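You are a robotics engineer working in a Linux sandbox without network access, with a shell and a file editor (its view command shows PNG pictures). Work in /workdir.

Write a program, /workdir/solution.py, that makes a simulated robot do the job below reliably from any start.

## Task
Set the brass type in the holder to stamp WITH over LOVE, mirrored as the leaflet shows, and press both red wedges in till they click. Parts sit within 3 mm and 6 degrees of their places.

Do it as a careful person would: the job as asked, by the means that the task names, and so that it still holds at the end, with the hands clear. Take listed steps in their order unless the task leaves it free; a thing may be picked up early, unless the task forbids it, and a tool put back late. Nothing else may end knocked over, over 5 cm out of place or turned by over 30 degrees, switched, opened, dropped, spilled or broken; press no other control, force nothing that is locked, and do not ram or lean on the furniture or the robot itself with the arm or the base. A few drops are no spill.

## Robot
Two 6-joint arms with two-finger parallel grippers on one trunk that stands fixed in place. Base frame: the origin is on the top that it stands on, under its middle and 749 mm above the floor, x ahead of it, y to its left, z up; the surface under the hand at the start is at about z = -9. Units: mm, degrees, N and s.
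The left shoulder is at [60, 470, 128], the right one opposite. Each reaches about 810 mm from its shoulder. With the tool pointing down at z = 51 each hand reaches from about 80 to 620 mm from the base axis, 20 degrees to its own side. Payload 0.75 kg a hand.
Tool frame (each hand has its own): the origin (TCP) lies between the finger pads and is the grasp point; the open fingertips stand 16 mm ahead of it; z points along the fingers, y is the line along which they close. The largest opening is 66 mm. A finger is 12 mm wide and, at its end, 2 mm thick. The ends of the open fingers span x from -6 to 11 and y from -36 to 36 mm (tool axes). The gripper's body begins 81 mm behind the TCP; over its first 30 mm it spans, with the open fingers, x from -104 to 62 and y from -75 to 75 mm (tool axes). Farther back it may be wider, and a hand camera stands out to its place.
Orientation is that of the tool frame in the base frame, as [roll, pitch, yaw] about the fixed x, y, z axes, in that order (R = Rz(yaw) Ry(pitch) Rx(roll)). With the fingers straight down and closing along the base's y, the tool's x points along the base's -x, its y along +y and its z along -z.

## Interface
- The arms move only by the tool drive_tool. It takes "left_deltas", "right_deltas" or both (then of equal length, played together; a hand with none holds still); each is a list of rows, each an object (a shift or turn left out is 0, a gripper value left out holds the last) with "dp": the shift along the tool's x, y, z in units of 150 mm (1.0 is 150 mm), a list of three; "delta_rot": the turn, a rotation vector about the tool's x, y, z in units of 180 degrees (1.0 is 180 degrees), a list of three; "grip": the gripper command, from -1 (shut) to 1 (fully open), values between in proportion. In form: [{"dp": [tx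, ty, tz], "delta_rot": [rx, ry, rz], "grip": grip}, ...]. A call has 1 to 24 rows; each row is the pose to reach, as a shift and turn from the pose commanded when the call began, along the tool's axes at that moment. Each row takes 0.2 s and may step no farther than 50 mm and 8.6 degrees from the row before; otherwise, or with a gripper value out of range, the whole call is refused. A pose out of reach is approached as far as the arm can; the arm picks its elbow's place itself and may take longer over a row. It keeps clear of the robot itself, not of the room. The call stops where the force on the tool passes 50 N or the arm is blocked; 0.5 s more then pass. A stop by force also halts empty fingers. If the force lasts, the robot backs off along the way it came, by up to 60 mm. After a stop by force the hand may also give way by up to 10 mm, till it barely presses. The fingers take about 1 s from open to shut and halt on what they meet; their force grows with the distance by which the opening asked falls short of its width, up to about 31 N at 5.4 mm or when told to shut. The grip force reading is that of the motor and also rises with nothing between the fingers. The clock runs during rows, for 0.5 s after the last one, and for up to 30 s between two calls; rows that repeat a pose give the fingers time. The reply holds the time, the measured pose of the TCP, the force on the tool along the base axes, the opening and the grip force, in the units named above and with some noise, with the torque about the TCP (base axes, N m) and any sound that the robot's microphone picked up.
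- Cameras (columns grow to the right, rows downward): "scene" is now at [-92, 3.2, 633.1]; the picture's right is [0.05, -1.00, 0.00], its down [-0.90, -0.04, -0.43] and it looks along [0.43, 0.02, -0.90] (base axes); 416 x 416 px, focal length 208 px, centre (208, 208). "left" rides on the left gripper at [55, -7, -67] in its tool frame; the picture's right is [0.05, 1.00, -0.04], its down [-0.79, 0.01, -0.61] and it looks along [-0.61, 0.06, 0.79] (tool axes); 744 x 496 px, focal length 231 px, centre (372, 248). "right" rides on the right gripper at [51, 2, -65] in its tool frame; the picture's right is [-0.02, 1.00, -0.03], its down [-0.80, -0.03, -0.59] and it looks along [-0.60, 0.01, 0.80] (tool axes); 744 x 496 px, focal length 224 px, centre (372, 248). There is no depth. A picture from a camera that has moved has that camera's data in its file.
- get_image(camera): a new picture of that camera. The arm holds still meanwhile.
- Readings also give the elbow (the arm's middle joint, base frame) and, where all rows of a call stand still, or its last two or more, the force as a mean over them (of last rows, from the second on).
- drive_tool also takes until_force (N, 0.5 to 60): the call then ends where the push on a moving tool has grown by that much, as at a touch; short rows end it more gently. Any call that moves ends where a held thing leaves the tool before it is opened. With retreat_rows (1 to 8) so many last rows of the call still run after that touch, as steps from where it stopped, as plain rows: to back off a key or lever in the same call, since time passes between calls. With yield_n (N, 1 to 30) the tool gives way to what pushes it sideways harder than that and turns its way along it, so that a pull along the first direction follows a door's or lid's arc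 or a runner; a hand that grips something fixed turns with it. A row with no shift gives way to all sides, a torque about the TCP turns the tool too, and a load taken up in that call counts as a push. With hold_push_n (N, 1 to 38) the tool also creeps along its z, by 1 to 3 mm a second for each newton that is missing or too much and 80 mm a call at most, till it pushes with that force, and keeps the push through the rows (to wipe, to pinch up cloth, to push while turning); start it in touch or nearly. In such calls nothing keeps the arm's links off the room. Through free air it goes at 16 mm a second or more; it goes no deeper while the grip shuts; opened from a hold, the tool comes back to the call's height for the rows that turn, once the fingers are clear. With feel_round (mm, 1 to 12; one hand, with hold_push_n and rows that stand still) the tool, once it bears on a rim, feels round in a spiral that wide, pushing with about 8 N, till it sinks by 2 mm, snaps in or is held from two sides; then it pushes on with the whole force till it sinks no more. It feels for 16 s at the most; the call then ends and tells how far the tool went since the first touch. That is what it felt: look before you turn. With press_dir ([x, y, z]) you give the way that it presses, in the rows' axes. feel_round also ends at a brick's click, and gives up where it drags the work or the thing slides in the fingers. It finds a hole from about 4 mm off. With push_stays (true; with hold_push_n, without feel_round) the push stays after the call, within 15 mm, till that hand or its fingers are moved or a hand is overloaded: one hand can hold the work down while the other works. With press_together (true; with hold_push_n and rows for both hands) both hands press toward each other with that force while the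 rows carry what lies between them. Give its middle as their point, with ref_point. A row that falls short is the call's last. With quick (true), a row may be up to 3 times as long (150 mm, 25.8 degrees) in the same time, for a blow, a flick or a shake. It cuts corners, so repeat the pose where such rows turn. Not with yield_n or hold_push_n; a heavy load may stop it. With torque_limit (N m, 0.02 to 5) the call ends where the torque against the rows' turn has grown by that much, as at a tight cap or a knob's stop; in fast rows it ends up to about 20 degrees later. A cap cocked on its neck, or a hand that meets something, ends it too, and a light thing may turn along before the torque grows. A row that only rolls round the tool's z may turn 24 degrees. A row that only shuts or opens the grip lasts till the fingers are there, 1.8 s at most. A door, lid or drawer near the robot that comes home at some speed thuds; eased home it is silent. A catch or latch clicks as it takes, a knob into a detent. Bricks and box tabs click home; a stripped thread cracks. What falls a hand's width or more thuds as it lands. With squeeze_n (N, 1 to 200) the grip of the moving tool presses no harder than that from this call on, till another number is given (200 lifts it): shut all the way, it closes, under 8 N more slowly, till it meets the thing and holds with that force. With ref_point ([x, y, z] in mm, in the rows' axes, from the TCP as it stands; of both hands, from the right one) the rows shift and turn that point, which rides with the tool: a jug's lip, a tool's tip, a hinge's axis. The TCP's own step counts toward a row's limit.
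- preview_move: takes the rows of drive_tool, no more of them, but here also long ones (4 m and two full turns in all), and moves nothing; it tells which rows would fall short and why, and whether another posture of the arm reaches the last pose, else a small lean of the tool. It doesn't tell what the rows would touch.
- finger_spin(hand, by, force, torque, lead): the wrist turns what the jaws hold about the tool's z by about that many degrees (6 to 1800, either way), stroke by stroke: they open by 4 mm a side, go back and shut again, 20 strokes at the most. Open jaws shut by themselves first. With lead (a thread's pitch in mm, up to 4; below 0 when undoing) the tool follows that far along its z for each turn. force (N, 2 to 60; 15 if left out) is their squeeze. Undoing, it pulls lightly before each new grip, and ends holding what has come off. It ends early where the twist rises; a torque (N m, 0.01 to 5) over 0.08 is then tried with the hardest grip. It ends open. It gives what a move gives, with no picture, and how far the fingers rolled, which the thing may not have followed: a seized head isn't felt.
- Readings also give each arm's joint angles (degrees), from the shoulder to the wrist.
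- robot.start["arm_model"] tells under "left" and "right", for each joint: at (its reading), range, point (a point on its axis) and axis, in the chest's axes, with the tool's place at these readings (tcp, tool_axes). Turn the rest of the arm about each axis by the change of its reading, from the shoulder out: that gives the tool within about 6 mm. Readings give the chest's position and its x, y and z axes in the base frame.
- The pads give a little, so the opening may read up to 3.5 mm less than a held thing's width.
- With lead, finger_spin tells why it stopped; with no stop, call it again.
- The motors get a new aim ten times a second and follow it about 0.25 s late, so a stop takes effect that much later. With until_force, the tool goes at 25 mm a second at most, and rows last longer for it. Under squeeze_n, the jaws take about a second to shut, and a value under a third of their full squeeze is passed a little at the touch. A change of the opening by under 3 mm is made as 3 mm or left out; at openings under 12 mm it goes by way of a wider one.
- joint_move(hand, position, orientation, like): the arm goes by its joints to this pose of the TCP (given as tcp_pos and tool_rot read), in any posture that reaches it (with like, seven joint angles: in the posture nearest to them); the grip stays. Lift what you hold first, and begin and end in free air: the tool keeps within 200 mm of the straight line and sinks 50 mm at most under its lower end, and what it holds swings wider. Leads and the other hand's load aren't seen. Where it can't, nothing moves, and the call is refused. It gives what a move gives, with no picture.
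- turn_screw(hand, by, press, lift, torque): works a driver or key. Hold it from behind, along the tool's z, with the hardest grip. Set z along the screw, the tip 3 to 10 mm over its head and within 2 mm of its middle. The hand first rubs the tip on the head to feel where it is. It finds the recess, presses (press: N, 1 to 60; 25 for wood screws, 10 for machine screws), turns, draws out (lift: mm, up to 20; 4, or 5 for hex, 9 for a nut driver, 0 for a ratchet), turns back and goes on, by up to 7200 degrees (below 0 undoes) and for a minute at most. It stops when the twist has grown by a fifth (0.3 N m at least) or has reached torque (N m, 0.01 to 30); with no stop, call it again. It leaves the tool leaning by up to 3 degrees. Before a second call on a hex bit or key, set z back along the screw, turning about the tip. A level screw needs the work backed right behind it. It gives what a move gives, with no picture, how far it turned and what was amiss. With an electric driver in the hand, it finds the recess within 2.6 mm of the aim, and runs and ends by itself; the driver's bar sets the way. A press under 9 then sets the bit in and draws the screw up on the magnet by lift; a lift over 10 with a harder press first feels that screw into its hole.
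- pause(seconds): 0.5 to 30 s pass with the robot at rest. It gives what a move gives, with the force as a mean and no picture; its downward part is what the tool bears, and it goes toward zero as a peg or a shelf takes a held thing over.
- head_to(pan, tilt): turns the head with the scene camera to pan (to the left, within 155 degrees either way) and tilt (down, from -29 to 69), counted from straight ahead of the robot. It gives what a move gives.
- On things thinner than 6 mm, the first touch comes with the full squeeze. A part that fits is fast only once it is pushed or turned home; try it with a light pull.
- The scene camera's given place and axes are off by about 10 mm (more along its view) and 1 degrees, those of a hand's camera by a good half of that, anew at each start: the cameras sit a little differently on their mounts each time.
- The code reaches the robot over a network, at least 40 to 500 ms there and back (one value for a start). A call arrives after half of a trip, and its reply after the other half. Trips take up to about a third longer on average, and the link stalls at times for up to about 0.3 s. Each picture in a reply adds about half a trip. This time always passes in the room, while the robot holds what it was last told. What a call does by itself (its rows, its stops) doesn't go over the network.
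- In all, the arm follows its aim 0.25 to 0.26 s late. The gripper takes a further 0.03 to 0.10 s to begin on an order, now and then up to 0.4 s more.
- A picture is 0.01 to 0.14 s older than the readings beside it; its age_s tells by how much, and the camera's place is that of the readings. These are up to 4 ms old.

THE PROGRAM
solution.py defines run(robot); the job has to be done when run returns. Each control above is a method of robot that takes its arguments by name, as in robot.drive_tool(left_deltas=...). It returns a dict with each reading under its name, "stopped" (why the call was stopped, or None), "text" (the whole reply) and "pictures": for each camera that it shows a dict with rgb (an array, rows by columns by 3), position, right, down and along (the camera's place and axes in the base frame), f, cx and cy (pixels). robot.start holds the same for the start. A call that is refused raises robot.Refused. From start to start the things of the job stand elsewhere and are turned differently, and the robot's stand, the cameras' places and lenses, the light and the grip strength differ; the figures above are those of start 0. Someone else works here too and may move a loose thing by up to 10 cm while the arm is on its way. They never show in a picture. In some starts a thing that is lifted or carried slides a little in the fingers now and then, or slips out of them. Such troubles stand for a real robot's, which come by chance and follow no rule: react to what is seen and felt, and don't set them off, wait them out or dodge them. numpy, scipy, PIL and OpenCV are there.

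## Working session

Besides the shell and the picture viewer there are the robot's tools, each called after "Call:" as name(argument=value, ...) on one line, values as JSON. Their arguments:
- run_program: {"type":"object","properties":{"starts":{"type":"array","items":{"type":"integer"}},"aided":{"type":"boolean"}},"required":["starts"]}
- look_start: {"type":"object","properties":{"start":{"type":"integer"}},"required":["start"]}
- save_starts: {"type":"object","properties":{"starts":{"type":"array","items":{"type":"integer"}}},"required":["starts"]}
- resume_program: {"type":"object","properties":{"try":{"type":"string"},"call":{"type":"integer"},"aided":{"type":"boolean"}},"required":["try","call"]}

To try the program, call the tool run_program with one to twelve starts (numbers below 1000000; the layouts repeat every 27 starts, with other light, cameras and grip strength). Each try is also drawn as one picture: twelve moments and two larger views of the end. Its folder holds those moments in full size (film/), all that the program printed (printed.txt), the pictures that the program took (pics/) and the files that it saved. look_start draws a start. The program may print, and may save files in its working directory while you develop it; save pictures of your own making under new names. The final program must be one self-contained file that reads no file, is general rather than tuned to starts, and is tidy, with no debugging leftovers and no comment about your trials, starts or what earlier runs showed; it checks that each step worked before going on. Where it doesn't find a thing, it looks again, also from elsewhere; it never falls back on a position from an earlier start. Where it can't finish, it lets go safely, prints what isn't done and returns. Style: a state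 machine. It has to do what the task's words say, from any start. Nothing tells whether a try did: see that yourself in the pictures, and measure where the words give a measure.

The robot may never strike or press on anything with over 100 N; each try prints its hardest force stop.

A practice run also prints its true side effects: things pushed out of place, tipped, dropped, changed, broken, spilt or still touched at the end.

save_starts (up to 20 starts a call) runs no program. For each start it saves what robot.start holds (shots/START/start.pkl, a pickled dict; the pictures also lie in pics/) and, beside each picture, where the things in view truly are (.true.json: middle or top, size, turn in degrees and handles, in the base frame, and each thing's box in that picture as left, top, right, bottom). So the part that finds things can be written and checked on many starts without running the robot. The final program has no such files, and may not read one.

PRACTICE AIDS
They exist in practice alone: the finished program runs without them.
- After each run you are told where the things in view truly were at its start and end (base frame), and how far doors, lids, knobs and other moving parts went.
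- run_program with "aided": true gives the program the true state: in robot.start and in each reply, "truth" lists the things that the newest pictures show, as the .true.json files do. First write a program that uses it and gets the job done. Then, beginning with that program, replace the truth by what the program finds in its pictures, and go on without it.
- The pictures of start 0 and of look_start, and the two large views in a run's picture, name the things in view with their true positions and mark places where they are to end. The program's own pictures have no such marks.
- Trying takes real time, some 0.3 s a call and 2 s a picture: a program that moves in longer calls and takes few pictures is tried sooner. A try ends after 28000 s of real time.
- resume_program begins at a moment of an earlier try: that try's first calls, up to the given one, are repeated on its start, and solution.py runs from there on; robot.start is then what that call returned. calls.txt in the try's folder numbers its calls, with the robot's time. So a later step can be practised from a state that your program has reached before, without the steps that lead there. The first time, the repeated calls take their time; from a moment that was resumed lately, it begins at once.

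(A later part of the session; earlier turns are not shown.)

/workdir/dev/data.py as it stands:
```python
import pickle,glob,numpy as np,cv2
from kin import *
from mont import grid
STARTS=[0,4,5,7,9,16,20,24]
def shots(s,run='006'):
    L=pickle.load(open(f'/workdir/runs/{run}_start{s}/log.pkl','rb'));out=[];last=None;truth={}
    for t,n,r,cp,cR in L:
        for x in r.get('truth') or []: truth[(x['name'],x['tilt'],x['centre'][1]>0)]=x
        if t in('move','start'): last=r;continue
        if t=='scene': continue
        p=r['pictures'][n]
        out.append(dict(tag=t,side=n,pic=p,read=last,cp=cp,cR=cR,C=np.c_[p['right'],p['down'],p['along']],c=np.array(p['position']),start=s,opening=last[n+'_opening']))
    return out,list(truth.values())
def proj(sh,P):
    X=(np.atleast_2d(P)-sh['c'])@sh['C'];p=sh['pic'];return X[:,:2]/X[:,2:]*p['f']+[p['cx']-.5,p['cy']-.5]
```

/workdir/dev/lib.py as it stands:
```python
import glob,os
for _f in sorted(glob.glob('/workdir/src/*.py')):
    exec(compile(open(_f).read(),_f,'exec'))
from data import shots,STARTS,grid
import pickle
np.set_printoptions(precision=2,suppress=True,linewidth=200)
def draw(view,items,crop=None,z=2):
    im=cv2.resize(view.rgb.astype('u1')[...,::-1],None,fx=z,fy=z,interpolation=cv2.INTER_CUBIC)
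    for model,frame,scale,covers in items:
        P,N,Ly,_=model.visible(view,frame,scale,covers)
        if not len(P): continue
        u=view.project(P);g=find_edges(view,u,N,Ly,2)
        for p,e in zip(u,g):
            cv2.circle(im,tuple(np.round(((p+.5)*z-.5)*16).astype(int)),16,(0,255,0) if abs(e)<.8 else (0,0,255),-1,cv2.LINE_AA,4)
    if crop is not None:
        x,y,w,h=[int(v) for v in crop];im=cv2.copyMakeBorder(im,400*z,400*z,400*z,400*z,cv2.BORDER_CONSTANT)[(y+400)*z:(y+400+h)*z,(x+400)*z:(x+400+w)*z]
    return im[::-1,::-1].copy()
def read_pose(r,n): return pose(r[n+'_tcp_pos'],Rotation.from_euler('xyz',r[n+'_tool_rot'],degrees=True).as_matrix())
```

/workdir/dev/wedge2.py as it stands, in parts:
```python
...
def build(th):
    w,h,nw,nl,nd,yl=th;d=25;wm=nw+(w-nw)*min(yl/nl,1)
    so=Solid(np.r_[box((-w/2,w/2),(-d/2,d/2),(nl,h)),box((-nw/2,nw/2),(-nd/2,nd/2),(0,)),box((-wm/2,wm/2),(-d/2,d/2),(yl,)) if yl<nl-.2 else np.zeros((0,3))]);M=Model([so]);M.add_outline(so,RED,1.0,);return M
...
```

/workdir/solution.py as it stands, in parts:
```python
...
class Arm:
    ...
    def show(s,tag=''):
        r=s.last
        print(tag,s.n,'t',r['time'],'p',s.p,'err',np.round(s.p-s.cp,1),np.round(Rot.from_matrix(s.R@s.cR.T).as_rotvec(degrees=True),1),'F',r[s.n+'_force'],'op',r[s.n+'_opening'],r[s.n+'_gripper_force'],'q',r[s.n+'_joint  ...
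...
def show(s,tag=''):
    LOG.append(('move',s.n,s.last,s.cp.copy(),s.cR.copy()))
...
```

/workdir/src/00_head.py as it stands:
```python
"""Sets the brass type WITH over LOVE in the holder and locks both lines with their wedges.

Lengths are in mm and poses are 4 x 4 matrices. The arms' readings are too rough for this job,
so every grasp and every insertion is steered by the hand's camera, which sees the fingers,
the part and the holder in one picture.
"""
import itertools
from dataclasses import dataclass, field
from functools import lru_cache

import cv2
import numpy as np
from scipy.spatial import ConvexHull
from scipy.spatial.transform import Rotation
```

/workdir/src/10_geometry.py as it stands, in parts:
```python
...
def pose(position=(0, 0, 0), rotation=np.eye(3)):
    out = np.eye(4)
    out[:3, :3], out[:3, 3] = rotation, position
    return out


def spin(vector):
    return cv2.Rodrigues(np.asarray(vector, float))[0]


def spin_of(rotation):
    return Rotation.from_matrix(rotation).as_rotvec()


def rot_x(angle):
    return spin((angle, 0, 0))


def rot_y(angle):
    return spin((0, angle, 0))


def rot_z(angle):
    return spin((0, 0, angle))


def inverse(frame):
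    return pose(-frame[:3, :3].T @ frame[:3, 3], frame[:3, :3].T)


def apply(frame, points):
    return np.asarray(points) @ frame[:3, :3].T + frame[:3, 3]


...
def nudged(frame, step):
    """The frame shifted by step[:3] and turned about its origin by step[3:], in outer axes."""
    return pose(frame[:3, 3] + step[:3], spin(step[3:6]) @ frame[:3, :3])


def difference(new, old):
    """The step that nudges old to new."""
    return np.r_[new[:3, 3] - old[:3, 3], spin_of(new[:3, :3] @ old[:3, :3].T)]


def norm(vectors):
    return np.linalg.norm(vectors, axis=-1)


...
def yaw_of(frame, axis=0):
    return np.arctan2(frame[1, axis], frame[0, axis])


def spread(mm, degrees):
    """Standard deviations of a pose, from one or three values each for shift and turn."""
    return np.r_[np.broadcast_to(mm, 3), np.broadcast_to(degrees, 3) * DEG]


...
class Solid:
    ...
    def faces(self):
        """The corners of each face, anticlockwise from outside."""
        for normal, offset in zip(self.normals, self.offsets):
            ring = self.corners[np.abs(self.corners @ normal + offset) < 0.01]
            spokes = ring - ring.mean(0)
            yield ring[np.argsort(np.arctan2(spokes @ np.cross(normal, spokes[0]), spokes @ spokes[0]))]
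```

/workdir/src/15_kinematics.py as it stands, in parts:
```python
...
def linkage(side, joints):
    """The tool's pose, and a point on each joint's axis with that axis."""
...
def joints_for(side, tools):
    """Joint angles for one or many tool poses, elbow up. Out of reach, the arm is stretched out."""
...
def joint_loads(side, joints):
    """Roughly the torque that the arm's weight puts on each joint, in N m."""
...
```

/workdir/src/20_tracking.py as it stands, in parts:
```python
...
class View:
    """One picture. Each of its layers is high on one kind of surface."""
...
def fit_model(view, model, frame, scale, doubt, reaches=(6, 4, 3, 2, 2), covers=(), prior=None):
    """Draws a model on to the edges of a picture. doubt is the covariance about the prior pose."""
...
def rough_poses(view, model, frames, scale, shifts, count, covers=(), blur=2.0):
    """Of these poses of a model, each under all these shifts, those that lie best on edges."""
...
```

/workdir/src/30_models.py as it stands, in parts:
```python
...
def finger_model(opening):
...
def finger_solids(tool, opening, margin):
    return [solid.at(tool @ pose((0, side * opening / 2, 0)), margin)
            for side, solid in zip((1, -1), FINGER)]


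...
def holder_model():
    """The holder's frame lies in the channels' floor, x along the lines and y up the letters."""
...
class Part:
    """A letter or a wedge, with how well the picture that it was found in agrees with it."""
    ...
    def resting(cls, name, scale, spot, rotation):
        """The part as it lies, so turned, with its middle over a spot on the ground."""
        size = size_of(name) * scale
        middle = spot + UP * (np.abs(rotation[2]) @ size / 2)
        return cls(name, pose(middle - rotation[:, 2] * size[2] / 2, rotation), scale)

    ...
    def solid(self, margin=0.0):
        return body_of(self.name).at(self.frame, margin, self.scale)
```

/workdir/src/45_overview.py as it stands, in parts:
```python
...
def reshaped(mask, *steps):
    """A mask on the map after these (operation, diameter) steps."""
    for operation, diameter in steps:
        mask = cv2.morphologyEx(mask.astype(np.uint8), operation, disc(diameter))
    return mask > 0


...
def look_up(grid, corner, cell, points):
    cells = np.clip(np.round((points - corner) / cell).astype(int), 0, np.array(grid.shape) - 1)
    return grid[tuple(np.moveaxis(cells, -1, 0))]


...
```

```bash
cd /workdir && cat > src/50_arm.py <<'E'

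# --------------------------------------------------------------------------------- driving an arm

ROW_TIME, ROWS_A_CALL, WIDE_OPEN = 0.2, 24, 66.0
DOWN = np.diag([-1.0, 1.0, -1.0])
TRAIL = np.array([(-0.19, -0.2, -0.85, -0.45, 0.0, -0.43), (0.2, 0.0, 0.2, 0.45, 0.58, 0.15)]) * DEG
TRAIL_PER_LOAD = np.array([(0, 0.02, 0, 0.7, 1.5, 0), (0, 0.22, 0, 0.7, 1.5, 0)]) * DEG


class Setback(Exception):
    """A step did not work, and has to be begun again from what the cameras now show."""


def pointing_down(position, yaw=0.0, lean=0.0):
    """A hand's pose. With a lean above 0 its camera looks down more steeply."""
    return pose(position, rot_z(yaw) @ DOWN @ rot_y(lean))


def straight_path(start, end):
    step = difference(end, start)
    return [nudged(start, share * step) for share in np.linspace(0, 1, 2 + int(norm(step[:3]) / 20 + norm(step[3:]) * 8))]


def timed(path, speed):
    """The pose for each row of a move along a path that starts and ends gently."""
    steps = np.array([difference(after, before) for before, after in zip(path, path[1:])])
    rows = np.r_[0, np.cumsum(np.hypot(norm(steps[:, :3]) / (speed * ROW_TIME), norm(steps[:, 3:]) / (6.5 * DEG)) + 1e-6)]
    count = int(rows[-1] + 4)
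    pace = np.minimum(np.minimum(np.arange(count) + 0.7, np.arange(count)[::-1] * 0.8 + 0.4), 2.5)
    places = np.interp(np.cumsum(pace) / pace.sum() * rows[-1], rows, np.arange(len(path)))
    legs = np.minimum(places.astype(int), len(steps) - 1)
    return np.array([nudged(path[leg], (place - leg) * steps[leg]) for leg, place in zip(legs, places)])


class Arm:
    """One arm. Its hand's frame lies between the fingertips, with the tool's axes.

    errors holds what the readings miss: six joint offsets, the shift and tilt of the shoulder,
    and a nudge of the hand. trail is how far each joint rests from its order after rising and
    after falling; it is learnt on the way and allowed for in every order.
    """

    def __init__(self, robot, side):
        self.robot, self.side = robot, side
        self.errors = np.zeros(17)
        self.trail = TRAIL.copy()
        self.mount = None
        self.read_mounts = []
        self.grip = WIDE_OPEN
        self.read(robot.start)
        self.order, self.in_step = self.joints, False

    def read(self, reply):
        rotation = Rotation.from_euler("xyz", reply[f"{self.side}_tool_rot"], degrees=True).as_matrix()
        self.tool = pose(reply[f"{self.side}_tcp_pos"], rotation)
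        self.joints = joints_for(self.side, self.tool)
        self.opening = reply[f"{self.side}_opening"]
        self.reply = reply

    @property
    def stand(self):
        shoulder = SHOULDERS[self.side]
        return pose(shoulder + self.errors[6:9], spin((*self.errors[9:11], 0))) @ pose(-shoulder)

    @property
    def fingertips(self):
        return nudged(FINGERTIPS, self.errors[11:])

    @property
    def hand(self):
        return self.stand @ linkage(self.side, self.joints + self.errors[:6])[0] @ self.fingertips

    def joints_at(self, hands):
        return joints_for(self.side, inverse(self.stand) @ hands @ inverse(self.fingertips)) - self.errors[:6]

    def joints_of(self, given):
        """The joints' readings, which a camera's given pose tells more finely than a reply."""
        first = self.read_mounts[0]
        return joints_for(self.side, given @ nudged(first, np.mean([difference(each, first) for each in self.read_mounts], 0)))

    def look(self):
        view = View(self.robot.get_image(camera=self.side)["pictures"][self.side])
        if len(self.read_mounts) < 12:
            self.read_mounts.append(inverse(view.given) @ self.tool)
        self.joints = self.joints_of(view.given)
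        if self.mount is None:
            self.find_fingers(view)
        view.pose = self.hand @ self.mount
        view.covers = finger_solids(inverse(self.mount), self.opening, 1.0)
        return view

    def find_fingers(self, view):
        """Measures where the camera truly sits from where it sees the fingers."""
        model, given = finger_model(self.opening), self.read_mounts[-1] @ FINGERTIPS
        shifts = box(*[np.arange(-15, 15.1, 1.5)] * 2, np.arange(-21, 21.1, 3))
        fit = max((fit_model(view, model, start, 1, np.diag(spread(6, 0.4) ** 2), prior=given)
                   for start in rough_poses(view, model, [given], 1, shifts, 4)), key=lambda each: each.support)
        note("fingers", self.side, fit.support, difference(fit.frame, given)[:3])  #dev
        if fit.support < 0.6:
            raise Setback(f"the {self.side} camera doesn't show its fingers clearly")
        self.mount = inverse(fit.frame)

    def orders_for(self, targets):
        """Joint orders that lead through these joint angles in spite of friction, and the way
        in which each joint moves last."""
        ways = np.zeros_like(targets)
        reached = self.joints
        for way, target in zip(ways, targets):
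            way[:] = np.sign(target - reached) * (np.abs(target - reached) > 0.025 * DEG)
            reached = np.where(way, target, reached)
        for row in range(len(ways) - 2, -1, -1):
            ways[row] = np.where(ways[row], ways[row], ways[row + 1])
        for row in range(1, len(ways)):
            ways[row] = np.where(ways[row], ways[row], ways[row - 1])
        orders = []
        for target, way in zip([self.joints, *targets], [ways[0], *ways]):
            rising, falling = target - self.trail - TRAIL_PER_LOAD * joint_loads(self.side, target)
            orders.append(np.select([way > 0, way < 0], [rising, falling], self.order))
        return orders, ways[-1]

    def send(self, orders, **options):
        """Plays joint orders, a row each, and tells whether they all ran."""
        tools = [linkage(self.side, self.order)[0]]
        for order in orders:
            last = tools[-1]
            step = difference(linkage(self.side, order)[0], last)
            count = 1 + int(max(norm(step[:3]) / 49, norm(step[3:]) / (8.4 * DEG)))
            tools += [nudged(last, step * (part + 1) / count) for part in range(count)]
        for chunk in np.array_split(np.arange(1, len(tools)), -((1 - len(tools)) // ROWS_A_CALL)):
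            steps = inverse(tools[chunk[0] - 1]) @ np.array(tools)[chunk]
            rows = [{"dp": (step[:3, 3] / 150).tolist(), "delta_rot": (spin_of(step[:3, :3]) / np.pi).tolist(),
                     "grip": 2 * self.grip / WIDE_OPEN - 1} for step in steps]
            self.read(self.robot.drive_tool(**{f"{self.side}_deltas": rows}, **options))
            if self.reply["stopped"]:
                self.order, self.in_step = self.joints, False
                return False
        self.order = orders[-1]
        return True

    def follow(self, path, speed=150.0, grip=None, touching=False):
        """Leads the hand along a path. Moves that touch nothing teach the joints' trail."""
        self.grip = self.grip if grip is None else float(grip)
        targets = self.joints_at(timed([self.hand, *path], speed))
        orders, ways = self.orders_for(targets)
        before = self.joints  #dev
        if not self.send(orders + orders[-1:]):
            raise Setback(f"the {self.side} arm was stopped: {self.reply['stopped']}")
        miss = self.joints - targets[-1]
        record("move", side=self.side, before=before, targets=targets, orders=orders, ways=ways, joints=self.joints, touching=touching, in_step=self.in_step, error=difference(self.hand, path[-1]))  #dev
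        if not touching:
            self.trail += 0.5 * np.clip(miss, -0.5 * DEG, 0.5 * DEG) * [ways > 0, ways < 0]

    def go(self, goal, speed=60.0, grip=None, touching=False):
        self.follow([goal], speed, grip, touching)

    def set_grip(self, opening):
        self.grip = float(opening)
        self.send([self.order] * 4)

    def fall_in_step(self):
        """After a stop it isn't known what pose the arm holds as its order; this gives it one."""
        if not self.in_step:
            self.order = self.joints - np.mean(self.trail + TRAIL_PER_LOAD * joint_loads(self.side, self.joints), 0)
            tool = linkage(self.side, self.order)[0]
            orientation = Rotation.from_matrix(tool[:3, :3]).as_euler("xyz", degrees=True)
            self.read(self.robot.joint_move(hand=self.side, position=tool[:3, 3].tolist(), orientation=orientation.tolist(),
                                            like=self.reply[f"{self.side}_joint angles"]))
            note("sync", self.side, (self.joints - self.order) / DEG, self.reply["stopped"])  #dev
            self.in_step = not self.reply["stopped"]
E
cat > src/55_calibration.py <<'E'

# ------------------------------------------------- calibrating both arms on the bolted-down holder

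ARM_DOUBT = np.r_[np.array([1.5, 1.5, 1.5, 3, 2, 3]) * DEG, spread(3, 0.4)[:5], spread((0.4, 0.4, 0.8), 0.3)]


class Calibration:
    """Estimates the holder's place and size and the arms' errors from all views of the holder."""

    def __init__(self, arms, spot):
        self.arms = arms
        self.prior = np.r_[spot, 5.0, -90 * DEG, 1.0, np.zeros(2 * len(ARM_DOUBT))]
        self.stiffness = np.diag(np.r_[30, 30, 6, 20 * DEG, 0.06, ARM_DOUBT, ARM_DOUBT] ** -2.0)
        self.state, self.covariance = self.prior.copy(), np.linalg.inv(self.stiffness)
        self.sightings = []

    @property
    def holder(self):
        return pose(self.state[:3], rot_z(self.state[3]))

    @property
    def scale(self):
        return self.state[4]

    @property
    def table(self):
        return self.state[2] - HOLDER_FLOOR * self.scale

    def columns(self, arm):
        return 5 + len(ARM_DOUBT) * self.arms.index(arm) + np.arange(len(ARM_DOUBT))

    def mismatch(self, arm, joints, seen):
        """How far off the holder is where a view puts it, and how that changes with the state.
        seen is its pose in the camera's frame, were its scale 1."""
        tool, points, axes = linkage(arm.side, joints + arm.errors[:6])
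        stand = arm.stand
        hand = stand @ tool @ arm.fingertips
        camera = hand @ arm.mount
        holder = camera @ pose(seen[:3, 3] * self.scale, seen[:3, :3])

        def turns(about, through):
            return np.c_[np.cross(about, holder[:3, 3] - through), about]

        slopes = np.zeros((6, len(self.state)))
        slopes[(0, 1, 2, 5), (0, 1, 2, 3)] = -1
        slopes[:3, 4] = camera[:3, :3] @ seen[:3, 3]
        slopes[:, self.columns(arm)] = np.r_[
            turns(axes @ stand[:3, :3].T, apply(stand, points)), np.eye(3, 6), turns(np.eye(2, 3), SHOULDERS[arm.side]),
            hand[:3, :3].T @ np.eye(3, 6), turns(hand[:3, :3].T, hand[:3, 3])].T
        return difference(holder, self.holder), slopes

    def doubt(self, arm, view):
        """The covariance of the holder's pose in this view's frame."""
        seen = inverse(view.pose) @ self.holder
        slopes = self.mismatch(arm, arm.joints, pose(seen[:3, 3] / self.scale, seen[:3, :3]))[1]
        slopes = np.kron(np.eye(2), view.pose[:3, :3].T) @ slopes
        return 2 * slopes @ self.covariance @ slopes.T + np.diag(spread(0.5, 0.15) ** 2)

    def add(self, arm, view, fit):
        turn = np.kron(np.eye(2), view.pose[:3, :3])
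        noise = 4 * turn @ np.linalg.inv(fit.information + 1e-6 * np.eye(6)) @ turn.T + np.diag(spread(0.15, 0.06) ** 2)
        self.sightings.append((arm, view.given, pose(fit.frame[:3, 3] / self.scale, fit.frame[:3, :3]), np.linalg.inv(noise)))
        joints = [each.joints_of(given) for each, given, _, _ in self.sightings]
        for tolerance in (1e6, 300, 30, 15):
            matrix, pull = self.stiffness.copy(), self.stiffness @ (self.prior - self.state)
            for (each, _, seen, weight), angles in zip(self.sightings, joints):
                off, slopes = self.mismatch(each, angles, seen)
                weighted = slopes.T @ weight / (1 + off @ weight @ off / tolerance)
                matrix += weighted @ slopes
                pull -= weighted @ off
            self.covariance = np.linalg.inv(matrix)
            self.state = self.state + self.covariance @ pull
            for each in self.arms:
                each.errors = self.state[self.columns(each)]
        view.pose = arm.hand @ arm.mount
        note("calibration", arm.side, self.state[:3], self.state[3] / DEG, self.scale, off / spread(1, 1))  #dev

    def sight_holder(self, arm, view, covers=()):
        """Finds the holder in a view and learns from it. Gives its pose as seen from there, or None."""
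        model, doubt = holder_model(), self.doubt(arm, view)
        expected = inverse(view.pose) @ self.holder
        axes = expected[:3, :3]
        reach = np.minimum(2.2 * np.sqrt(np.diag(axes.T @ doubt[:3, :3] @ axes)), (55, 55, 30))
        guesses = [expected]
        if reach.max() > 4:
            swing = np.ceil(min(2.2 * np.sqrt(np.trace(doubt[3:, 3:])) / DEG, 24) / 3 - 0.5) * 3
            frames = [expected @ pose(rotation=rot_z(yaw * DEG)) for yaw in np.arange(-swing, swing + 1, 3)]
            shifts = box(*[np.arange(-(far // step), far // step + 1) * step for far, step in zip(reach, (2.5, 2.5, 7))])
            guesses = [fit_model(view, model, start, self.scale, 4 * doubt, (10, 8, 6, 4, 3, 2), covers, expected)
                       for start in rough_poses(view, model, frames, self.scale, shifts @ axes.T, 6, covers, blur=2.5)]
            guesses = [max(guesses, key=lambda each: each.support).frame]
        fit = max((fit_model(view, model, guesses[0] @ pose((along, 0, 0)), self.scale, 4 * doubt, (3, 2, 2, 1.5), covers, expected)
                   for along in ((0, -3, 3) if reach[0] > 2 else (0,))), key=lambda each: each.support)
        note("holder", fit.support, fit.count, reach, (inverse(expected) @ fit.frame)[:3, 3])  #dev
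        if fit.support < 0.6 or fit.count < 60:
            return None
        self.add(arm, view, fit)
        seen = self.sightings[-1][2]
        return pose(apply(view.pose, seen[:3, 3] * self.scale), self.holder[:3, :3])
E
cat > src/60_room.py <<'E'

# ------------------------------------------------------------------------ room for the hands

RELIEF_CORNER, RELIEF_SHAPE = np.array([-50.0, -620.0]), (750, 1240)
SPACE_CELL = 10.0
OUT_OF_THE_QUESTION = 40.0


@lru_cache(None)
def hand_points(opening):
    """Points on the fingers' ends, on the hand's underside, and all over the hand."""
    def fingers(heights, count):
        return np.concatenate([box(np.linspace(-5 - min(0.36 * up, 25), 5 + min(0.25 * up, 20), count),
                                   np.outer((1, -1), opening / 2 + np.array([min(0.1 * up, 5), 2 + 0.42 * up])).ravel(),
                                   (-up,)) for up in heights])

    underside = np.r_[fingers((40, 60, 80), 3), box((44, 62), (-12, 12), (-75, -105)),
                      box((-32, 32), np.linspace(-75, 75, 8), (-97,)),
                      box((-60, -85, -110), (-28, -9, 9, 28), (-106,)), box((-113,), (-28, -9, 9, 28), (-130, -165))]
    whole = np.r_[fingers((0, 20), 2), underside, box((-32, 32), (-75, 0, 75), (-130,)),
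                  box((-30, 30), (-30, 30), (-165, -205, -245))]
    return fingers((0, 4, 8, 13, 19, 27), 4), underside, whole


class Room:
    """What stands in the hands' way: a relief of the low things, and the distance to tall ones."""

    def __init__(self, overview, shift):
        self.overview, self.shift = overview, shift
        self.trays = [tray + shift for tray in overview.trays]
        ground = MAP_POINTS[::2, ::2]
        heights = np.where(norm(ground) < 40, 500.0, 0.0)
        for shoulder in SHOULDERS.values():
            heights[norm(ground - shoulder[:2]) < 45] = 150
        cells = np.round((overview.columns[:, :2] + shift - MAP_CORNER) / SPACE_CELL).astype(int)
        np.maximum.at(heights, tuple(np.clip(cells, 0, np.array(heights.shape) - 1).T), overview.columns[:, 2])
        self.space = distance_transform_edt(heights[..., None] <= np.arange(0, 520, SPACE_CELL)) * SPACE_CELL
        self.lay_out(-5.0, [])

    def lay_out(self, table, solids):
        """Builds the relief anew from the table's height and the solids that are on it."""
        def raise_to(relief, outline, height):
            cells = cv2.convexHull(np.round(outline[:, :2] - RELIEF_CORNER)[:, ::-1].astype(np.int32))
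            cv2.fillConvexPoly(relief, cells, float(height))

        fine, rims = np.full((2, *RELIEF_SHAPE), table, np.float32)
        plates = [box((-45, 165), (side * 365, side * 575), (22,)) for side in (1, -1)] + [box((-55, 55), (-55, 55), (15,))]
        for corners in sorted(plates + [solid.corners for solid in solids], key=lambda corners: corners[:, 2].max()):
            raise_to(fine, corners, corners[:, 2].max())
        for tray in self.trays:
            raise_to(rims, tray, table + TRAY_RIM)
        self.table = table
        self.coarse = cv2.dilate(np.maximum(fine, rims), np.ones((23, 23), np.uint8))
        self.fine = cv2.dilate(np.where(fine > table + 1, fine, fine - 4), np.ones((3, 3), np.uint8))

    def ground_at(self, spot):
        depth = max([cv2.pointPolygonTest(tray.astype(np.float32), (spot[0], spot[1]), True) for tray in self.trays] + [-99])
        return self.table + TRAY_FLOOR * np.clip(0.5 + depth / 40, 0, 1)

    def clearance(self, points):
        return look_up(self.space, np.r_[MAP_CORNER, 0], SPACE_CELL, points)

    def cost(self, arm, hands, opening):
        """How awkward each of these poses is for an arm: 0 where it has reach and room to spare."""
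        hands = np.asarray(hands)
        joints = arm.joints_at(hands)
        spare = np.minimum(joints - JOINT_LIMITS[:, 0], JOINT_LIMITS[:, 1] - joints) / DEG
        spare[:, 2] = np.minimum(spare[:, 2], (joints[:, 2] - ELBOW_CRANK) / DEG - 14)
        spare[:, 4] = np.minimum(spare[:, 4], joints[:, 4] / DEG - 12)
        cost = np.sum((18 - spare).clip(0) ** 2 / 100 + OUT_OF_THE_QUESTION * (spare < 3), 1)
        near = cost < OUT_OF_THE_QUESTION
        hands, joints = hands[near], joints[near]
        fingers, underside, whole = (points @ hands[:, :3, :3].transpose(0, 2, 1) + hands[:, None, :3, 3]
                                     for points in hand_points(round(opening)))
        for relief, points, margin in ((self.fine, fingers, 0.5), (self.coarse, underside, 8.0)):
            sunk = (look_up(relief, RELIEF_CORNER, 1, points[..., :2]) + margin - points[..., 2]).max(1).clip(0)
            cost[near] += sunk * (0.5 + 0.15 * sunk)
        upper = joints[:, 1] + ELBOW_CRANK
        elbows = SHOULDERS[arm.side] + UPPER_ARM * np.c_[
            np.sin(upper) * np.cos(joints[:, 0]), np.sin(upper) * np.sin(joints[:, 0]), np.cos(upper)]
        wrists = hands[:, :3, 3] - hands[:, :3, 2] * (HAND_LENGTH + FINGERTIPS[2, 3])
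        forearms = wrists[:, None] + np.linspace(0, 1, 9)[:, None] * (elbows - wrists)[:, None]
        clearance = np.minimum(self.clearance(whole).min(1), self.clearance(forearms).min(1) - 30)
        cost[near] += ((50 - clearance).clip(0) / 20) ** 4
        return cost

    def free_spots(self):
        """Places on the bare table where a part can be put down."""
        bare = reshaped(self.overview.bare, (cv2.MORPH_CLOSE, 45), (cv2.MORPH_ERODE, 85))[::2, ::2]
        spots = np.insert(MAP_POINTS[::2, ::2][bare] + self.shift, 2, self.table, 1)
        around = spots[:, None, :2] + box((-25, 0, 25), (-25, 0, 25), (0,))[:, :2]
        flat = look_up(self.coarse, RELIEF_CORNER, 1, around).max(1) < self.table + 1
        return spots[flat & (self.clearance(spots + 100 * UP) > 85) & (spots[:, 0] > 80)]
E
cat > src/65_planning.py <<'E'

# ------------------------------------------------------------------------------------ planning

GREATEST_LEAN = 52 * DEG
GRIP_PLAY = 9.0
COST_OF_A_PICK = 2.5


@lru_cache(None)
def grasp_turns():
    """The hand's rotations in a part's frame that close the fingers on two opposite faces."""
    return np.array([faces @ rot_z(flip) @ DOWN @ rot_y(angle * DEG) for faces in (UPRIGHT, rot_z(90 * DEG), rot_x(90 * DEG))
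                     for flip in (0, np.pi) for angle in range(0, 360, 5)])


def grasps_of(part):
    """The hand's poses in a part's frame, with the fingertips just short of its middle."""
    grasps = np.tile(np.eye(4), (len(grasp_turns()), 1, 1))
    grasps[:, :3, :3] = grasp_turns()
    grasps[:, :3, 3] = UP * BODY_HEIGHT * part.scale / 2 - 1.5 * grasp_turns()[:, :, 2]
    return grasps


def span_of(part, grasp):
    return np.abs(grasp[..., :3, 1]) @ part.size


def grasp_costs(room, arms, part, grasps, in_holder=False):
    """How awkward it is for each arm to hold the part, where it is, with each grasp."""
    hands = part.frame @ grasps
    lean = np.arccos(np.clip(-hands[:, 2, 2], -1, 1))
    across = np.abs(grasps[:, 1, 1]) > 0.9
    possible = (lean < GREATEST_LEAN) & (np.abs(hands[:, 2, 1]) < 0.6) & (across | (not in_holder))
    costs = np.full((len(arms), len(grasps)), np.inf)
    spans = span_of(part, grasps).round()
    for span in np.unique(spans[possible]):
        chosen = possible & (spans == span)
        costs[:, chosen] = [room.cost(arm, hands[chosen], span + GRIP_PLAY) for arm in arms]
    camera_low = (-hands[:, 2, 0]).clip(0)
    costs += (lean / (50 * DEG)) ** 2 * (3 if in_holder else 0.7) + camera_low * (3 if in_holder else 0.3) + 1.5 * ~across
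    return np.where(costs < OUT_OF_THE_QUESTION, costs, np.inf)


@dataclass
class Transfer:
    """One pick and place: by which arm, with which grasp, and where to."""
    arm: Arm
    grasp: np.ndarray
    target: np.ndarray
    final: bool
    cost: float


def stopovers(room, part, goal):
    """Poses on the bare table in which the part may be put down to be gripped anew."""
    spots = room.free_spots()
    merit = np.minimum(room.clearance(spots + 100 * UP), 170) - 0.2 * (norm(spots - part.middle) + norm(spots - goal[:3, 3]))
    rests = [UPRIGHT] if part.frame[2, 2] > 0.8 else [UPRIGHT, ON_SIDE, ON_SIDE.T, rot_x(np.arctan2(*part.frame[2, 1:3].round()))]
    frames = []
    for _ in range(5):
        if len(spots):
            spot = spots[merit.argmax()]
            frames += [Part.resting(part.name, part.scale, spot, rot_z(yaw * DEG) @ rest).frame
                       for rest in np.unique(np.round(rests), axis=0) for yaw in range(0, 360, 30)]
            apart = norm(spots - spot) > 70
            spots, merit = spots[apart], merit[apart]
    return frames


def plan_transfer(room, arms, part, goal, held=None):
    """The first pick and place on the cheapest way to bring a part to its goal in the holder.
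    held is the grasp if the one arm given already has the part."""
    grasps = grasps_of(part)
    goals = [goal, goal @ pose(rotation=rot_z(np.pi))][:1 + (part.name in REVERSIBLE)]
    pick = grasp_costs(room, arms, part, grasps).ravel()
    frames = list(goals)
    costs = [grasp_costs(room, arms, part.at(frame), grasps, True).ravel() for frame in goals]
    if np.min(pick + costs) > 2 * COST_OF_A_PICK:
        frames += stopovers(room, part, goal)
        costs += [grasp_costs(room, arms, part.at(frame), grasps).ravel() for frame in frames[len(goals):]]
    costs = np.array(costs)
    onward = np.where(np.arange(len(frames)) < len(goals), 0, np.inf)
    for _ in range(4):
        once_held = np.min(costs + onward[:, None], 0)
        onward = np.minimum(onward, COST_OF_A_PICK + np.min(costs + once_held, 1))
    totals = pick + costs + onward[:, None]
    place, choice = np.unravel_index(totals.argmin(), totals.shape)
    note("plan", part.name, arms[choice // len(grasps)].side, "costs", pick[choice], costs[place, choice], onward[place], "grasp z", grasps[choice % len(grasps)][:3, 2], "to", frames[place][:3, 3], frames[place][:3, 2])  #dev
    if np.isinf(totals.min()):
        raise Setback(f"no grasp brings the {part.name} to its place")
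    return Transfer(arms[choice // len(grasps)], grasps[choice % len(grasps)], frames[place], place < len(goals), totals.min())


def swinging_path(start, end, turn, corners, window):
    """A path over some corners on which the hand turns about the vertical within a window."""
    points = np.array([start[:3, 3], *corners, end[:3, 3]])
    along = np.r_[0, np.cumsum(norm(np.diff(points, axis=0)) + 1e-6)]
    rest = spin_of(start[:3, :3].T @ rot_z(-turn) @ end[:3, :3])
    first, last = np.interp(window, (0, 1), (along[1], along[-2]))
    turning = np.linspace(first, last, 2 + int((abs(turn) + norm(rest)) * 6))
    marks = np.unique(np.r_[np.arange(0, along[-1], 25), along, turning])
    return [pose([np.interp(mark, along, axis) for axis in points.T], rot_z(share * turn) @ start[:3, :3] @ spin(share * rest))
            for mark, share in zip(marks, np.clip((marks - first) / (last - first), 0, 1))]


def plan_path(room, arm, goal, floor):
    """A clear path for the hand, which travels no lower than floor and no higher than needed."""
    start = arm.hand
    turn = (yaw_of(goal, 1) - yaw_of(start, 1) + np.pi) % (2 * np.pi) - np.pi
    travel = (arm.joints_at(goal) - arm.joints) @ (1, 0, 0, 0, 0, -1)
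    turn += 2 * np.pi * np.round((travel - turn) / (2 * np.pi))
    middle = (start[:3, 3] + goal[:3, 3]) / 2
    detours = [np.zeros(3)] + [rot_z(angle * DEG)[:, 0] * far for far in (60, 130) for angle in range(0, 360, 60)]
    options = [(0.01 * rise + 0.004 * norm(detour) + 0.1 * (window != (0, 1)), rise, detour, window)
               for rise in (0, 60, 130, 210) for detour in detours
               for window in ((0, 1), (0, 0.05), (0.95, 1), (0.45, 0.55))]
    best_cost, best_path = np.inf, None
    for price, rise, detour, window in sorted(options, key=lambda option: option[0]):
        if price >= best_cost:
            break
        corners = [np.r_[point[:2], max(point[2], floor + rise)] for point in (start[:3, 3], middle + detour, goal[:3, 3])]
        path = swinging_path(start, goal, turn, corners, window)
        costs = room.cost(arm, path, max(arm.opening, 40))
        jump = np.abs(np.diff(arm.joints_at(np.array(path)), axis=0)).max() > 60 * DEG
        cost = price + np.max(costs - np.interp(range(len(path)), (0, 3, len(path) - 4, len(path) - 1), (costs[0], costs[0], costs[-1], costs[-1])) if len(path) > 8 else costs - max(costs[0], costs[-1])) + 100 * jump
        if cost < best_cost:
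            best_cost, best_path = cost, path
    if best_cost > 0.3:  #dev
        note("path", arm.side, best_cost, max(each[2, 3] for each in best_path))  #dev
    if best_cost > OUT_OF_THE_QUESTION:
        raise Setback(f"the {arm.side} hand has no clear path")
    return best_path


def plan_look(room, arms, point, distance, yaws=range(-180, 180, 20), slants=(10,)):
    """An arm and a pose from which its camera sees a point well clear of the fingers.
    A slant is the angle between the line of sight and the vertical."""
    best = (OUT_OF_THE_QUESTION, None, None)
    for arm in arms:
        camera = np.array([50.0, 0.0, -83.0]) if arm.mount is None else arm.mount[:3, 3]
        hands, prices = [], []
        for yaw, slant, lean, farther in itertools.product(yaws, slants, (0, 12, 25), (0, 40, 100)):
            hand = pointing_down(point, yaw * DEG, (lean - slant + 10) * DEG)
            eye = point + rot_z(yaw * DEG) @ rot_y(-(slant - lean / 2) * DEG)[:, 2] * (distance + farther)
            hands.append(pose(eye - hand[:3, :3] @ camera, hand[:3, :3]))
            prices.append(0.02 * farther + 0.01 * lean)
        effort = np.abs(arm.joints_at(np.array(hands)) - arm.joints) @ (0.5, 0.5, 0.5, 0.1, 0.1, 0.2)
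        costs = room.cost(arm, hands, WIDE_OPEN) + prices + effort
        best = min(best, (costs.min(), arm, hands[costs.argmin()]), key=lambda option: option[0])
    if best[1] is None:
        raise Setback("no hand can look there")
    return best[1:]
E
sed -i 's/^from scipy.spatial import ConvexHull/from scipy.ndimage import distance_transform_edt\nfrom scipy.spatial import ConvexHull/' src/00_head.py
cat > dev/devtail.py <<'E'


import pickle as _pickle, time as _time, traceback as _traceback
np.set_printoptions(precision=2, suppress=True, linewidth=250)
_LOG = []
_N = {"call": 0, "pic": 0, "t": 0}
_OUT = []
def note(*a):
    _OUT.append(f"[{_N['call']} p{_N['pic']} {_N['t']:.0f}s] " + " ".join(f"{x:.3g}" if isinstance(x, (float, np.floating)) else " ".join(str(x).split()) for x in a))
def record(kind, **kw):
    _LOG.append(dict(kind=kind, call=_N["call"], pic=_N["pic"], **kw))
class _Spy:
    def __init__(s, r): s.r = r; s.start = r.start; s.Refused = r.Refused
    def __getattr__(s, n):
        def f(**kw):
            r = getattr(s.r, n)(**kw); _N["call"] += 1; _N["pic"] += bool(r.get("pictures")); _N["t"] = r.get("time", _N["t"])
            record("call", name=n, kw=kw, reply={k: ({c: {a: b for a, b in p.items() if a != "rgb"} for c, p in v.items()} if k == "pictures" else v) for k, v in r.items()})
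            if r.get("stopped") or any(w in r["text"].lower() for w in ("sound", "click", "thud", "heard")): note("REPLY", n, r.get("stopped"), "|", [l for l in r["text"].splitlines() if not l.startswith(("left_", "right_", "chest", "head", "time"))])
            return r
        return f
_run = run
def run(robot):
    t0 = _time.process_time()
    try: _run(_Spy(robot))
    except Exception: note("CRASH", _traceback.format_exc()); print("CRASH", _traceback.format_exc()[-600:])
    note("cpu", _time.process_time() - t0)
    _pickle.dump(_LOG, open("log.pkl", "wb")); open("notes.txt", "w").write("\n".join(_OUT) + "\n")
    print(_OUT[-1])
E
cat > build.py <<'E'
import glob,sys,re
# usage: build.py final | build.py dev [extra.py]
text="".join(open(f).read()+("\n" if True else "") for f in sorted(glob.glob('/workdir/src/*.py'))).rstrip()+"\n"
if sys.argv[1]=='final':
    text="".join(l for l in text.splitlines(True) if not l.rstrip().endswith('#dev'))
else:
    for f in sys.argv[2:]: text+="\n\n"+open(f).read()
    text+=open('/workdir/dev/devtail.py').read()
text=re.sub(r"\n{4,}","\n\n\n",text)
compile(text,'solution.py','exec');open('/workdir/solution.py','w').write(text);print(len(text.splitlines()),'lines')
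E
sed -i 's/^from data import/def note(*a): print(*[f"{x:.3g}" if isinstance(x,(float,np.floating)) else x for x in a])\ndef record(*a,**k): pass\nfrom data import/' dev/lib.py
```

```text
(no output)
```

```bash
cd /workdir && wc -l src/*.py dev/*.py build.py && cat build.py && cat src/00_head.py src/10_geometry.py src/15_kinematics.py
```

```text
    16 src/00_head.py
   106 src/10_geometry.py
    43 src/15_kinematics.py
   190 src/20_tracking.py
   158 src/30_models.py
   123 src/40_detection.py
    91 src/45_overview.py
   169 src/50_arm.py
    99 src/55_calibration.py
    93 src/60_room.py
   152 src/65_planning.py
    39 dev/base0.py
    15 dev/data.py
    20 dev/det1.py
    28 dev/devtail.py
    23 dev/dims.py
    50 dev/fit_fingers.py
    40 dev/fit_holder.py
    10 dev/fit_holder2.py
    26 dev/fit_holder3.py
    24 dev/fit_kin.py
    34 dev/fit_kin2.py
    27 dev/fit_parts.py
    18 dev/glyph1.py
    41 dev/glyph2.py
    28 dev/glyph3.py
    14 dev/hchk.py
    19 dev/intr.py
    19 dev/kin.py
    16 dev/lag0.py
    20 dev/lib.py
     7 dev/mont.py
    16 dev/mounts.py
     8 dev/old.py
    26 dev/refine.py
    10 dev/sc1.py
    17 dev/sc2.py
    17 dev/sc3.py
    15 dev/sc4.py
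    17 dev/scene0.py
     7 dev/t1.py
    25 dev/wedge1.py
    29 dev/wedge2.py
    10 build.py
  1955 total
import glob,sys,re
# usage: build.py final | build.py dev [extra.py]
text="".join(open(f).read()+("\n" if True else "") for f in sorted(glob.glob('/workdir/src/*.py'))).rstrip()+"\n"
if sys.argv[1]=='final':
    text="".join(l for l in text.splitlines(True) if not l.rstrip().endswith('#dev'))
else:
    for f in sys.argv[2:]: text+="\n\n"+open(f).read()
    text+=open('/workdir/dev/devtail.py').read()
text=re.sub(r"\n{4,}","\n\n\n",text)
compile(text,'solution.py','exec');open('/workdir/solution.py','w').write(text);print(len(text.splitlines()),'lines')
"""Sets the brass type WITH over LOVE in the holder and locks both lines with their wedges.

Lengths are in mm and poses are 4 x 4 matrices. The arms' readings are too rough for this job,
so every grasp and every insertion is steered by the hand's camera, which sees the fingers,
the part and the holder in one picture.
"""
import itertools
from dataclasses import dataclass, field
from functools import lru_cache

import cv2
import numpy as np
from scipy.ndimage import distance_transform_edt
from scipy.spatial import ConvexHull
from scipy.spatial.transform import Rotation


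# ------------------------------------------------------------------------------- geometry

DEG = np.pi / 180
UP = np.array([0.0, 0.0, 1.0])


def pose(position=(0, 0, 0), rotation=np.eye(3)):
    out = np.eye(4)
    out[:3, :3], out[:3, 3] = rotation, position
    return out


def spin(vector):
    return cv2.Rodrigues(np.asarray(vector, float))[0]


def spin_of(rotation):
    return Rotation.from_matrix(rotation).as_rotvec()


def rot_x(angle):
    return spin((angle, 0, 0))


def rot_y(angle):
    return spin((0, angle, 0))


def rot_z(angle):
    return spin((0, 0, angle))


def inverse(frame):
    return pose(-frame[:3, :3].T @ frame[:3, 3], frame[:3, :3].T)


def apply(frame, points):
    return np.asarray(points) @ frame[:3, :3].T + frame[:3, 3]


def shifted(frame, shift):
    return pose(frame[:3, 3] + shift, frame[:3, :3])


def nudged(frame, step):
    """The frame shifted by step[:3] and turned about its origin by step[3:], in outer axes."""
    return pose(frame[:3, 3] + step[:3], spin(step[3:6]) @ frame[:3, :3])


def difference(new, old):
    """The step that nudges old to new."""
    return np.r_[new[:3, 3] - old[:3, 3], spin_of(new[:3, :3] @ old[:3, :3].T)]


def norm(vectors):
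    return np.linalg.norm(vectors, axis=-1)


def unit(vectors):
    return vectors / np.maximum(norm(vectors), 1e-9)[..., None]


def yaw_of(frame, axis=0):
    return np.arctan2(frame[1, axis], frame[0, axis])


def spread(mm, degrees):
    """Standard deviations of a pose, from one or three values each for shift and turn."""
    return np.r_[np.broadcast_to(mm, 3), np.broadcast_to(degrees, 3) * DEG]


def box(xs, ys, zs):
    return np.array(list(itertools.product(xs, ys, zs)), float)


class Solid:
    """A convex body: its corners, and its planes with normals . x + offsets <= 0 inside."""

    def __init__(self, corners, planes=None):
        self.corners = np.asarray(corners, float)
        if planes is None:
            planes = np.unique(ConvexHull(self.corners).equations.round(5), axis=0)
        self.normals, self.offsets = planes[:, :3], planes[:, 3]

    def at(self, frame, margin=0.0, scale=1.0):
        normals = self.normals @ frame[:3, :3].T
        offsets = self.offsets * scale - normals @ frame[:3, 3] - margin
        return Solid(apply(frame, self.corners * scale), np.c_[normals, offsets])

    def hides(self, points):
        """Which of the points this body covers, seen from the origin."""
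        slope = points @ self.normals.T
        slope[np.abs(slope) < 1e-9] = 1e-9
        crossing = -self.offsets / slope
        enter = np.where(slope < 0, crossing, 0).max(1)
        leave = np.where(slope > 0, crossing, 1).min(1)
        return np.maximum(enter, 0) < np.minimum(leave, 1)

    def faces(self):
        """The corners of each face, anticlockwise from outside."""
        for normal, offset in zip(self.normals, self.offsets):
            ring = self.corners[np.abs(self.corners @ normal + offset) < 0.01]
            spokes = ring - ring.mean(0)
            yield ring[np.argsort(np.arctan2(spokes @ np.cross(normal, spokes[0]), spokes @ spokes[0]))]


# ------------------------------------------------------------------------------ arm geometry

SHOULDERS = {"left": np.array([60.0, 470.0, 128.0]), "right": np.array([60.0, -470.0, 128.0])}
UPPER_ARM, ELBOW_CRANK, FOREARM, HAND_LENGTH = 305.85, 11.227 * DEG, 300.0, 199.7
FINGERTIPS = pose((3.4, 0, 16))
JOINT_LIMITS = np.array([(-175, 175), (-104, 70), (2, 178), (-175, 175), (-105, 126), (-175, 175)]) * DEG


def linkage(side, joints):
    """The tool's pose, and a point on each joint's axis with that axis."""
    shoulder = SHOULDERS[side]
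    waist = rot_z(joints[0])
    elbow = shoulder + waist @ rot_y(joints[1] + ELBOW_CRANK)[:, 2] * UPPER_ARM
    forearm = waist @ rot_y(joints[1] + joints[2]) @ rot_z(joints[3])
    wrist = elbow + forearm[:, 2] * FOREARM
    hand = forearm @ rot_y(joints[4]) @ rot_z(joints[5])
    points = np.array([shoulder, shoulder, elbow, wrist, wrist, wrist])
    axes = np.array([UP, waist[:, 1], waist[:, 1], forearm[:, 2], forearm[:, 1], hand[:, 2]])
    return pose(wrist + hand[:, 2] * HAND_LENGTH, hand), points, axes


def joints_for(side, tools):
    """Joint angles for one or many tool poses, elbow up. Out of reach, the arm is stretched out."""
    wrist = tools[..., :3, 3] - tools[..., :3, 2] * HAND_LENGTH - SHOULDERS[side]
    waist = np.arctan2(wrist[..., 1], wrist[..., 0])
    bend = np.arccos(np.clip((norm(wrist) ** 2 - UPPER_ARM ** 2 - FOREARM ** 2) / (2 * UPPER_ARM * FOREARM), -1, 1))
    upper = (np.arctan2(norm(wrist[..., :2]), wrist[..., 2])
             - np.arctan2(FOREARM * np.sin(bend), UPPER_ARM + FOREARM * np.cos(bend)))
    hand = Rotation.from_euler("ZY", np.stack([waist, upper + bend], -1)).inv().as_matrix() @ tools[..., :3, :3]
    return np.stack([waist, upper - ELBOW_CRANK, bend + ELBOW_CRANK, np.arctan2(hand[..., 1, 2], hand[..., 0, 2]),
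                     np.arccos(np.clip(hand[..., 2, 2], -1, 1)), np.arctan2(hand[..., 2, 1], -hand[..., 2, 0])], -1)


def joint_loads(side, joints):
    """Roughly the torque that the arm's weight puts on each joint, in N m."""
    tool, points, axes = linkage(side, joints)
    centres = [(points[1] + 2 * points[2]) / 3, (points[2] + points[3]) / 2, points[3] + 75 * tool[:3, 2]]
    loads = np.zeros(6)
    for centre, weight, bearers in zip(centres, (8.0, 7.0, 8.0), (2, 3, 6)):
        loads[:bearers] += np.sum(np.cross(centre - points, -weight * UP) * axes, 1)[:bearers] / 1000
    return loads
```

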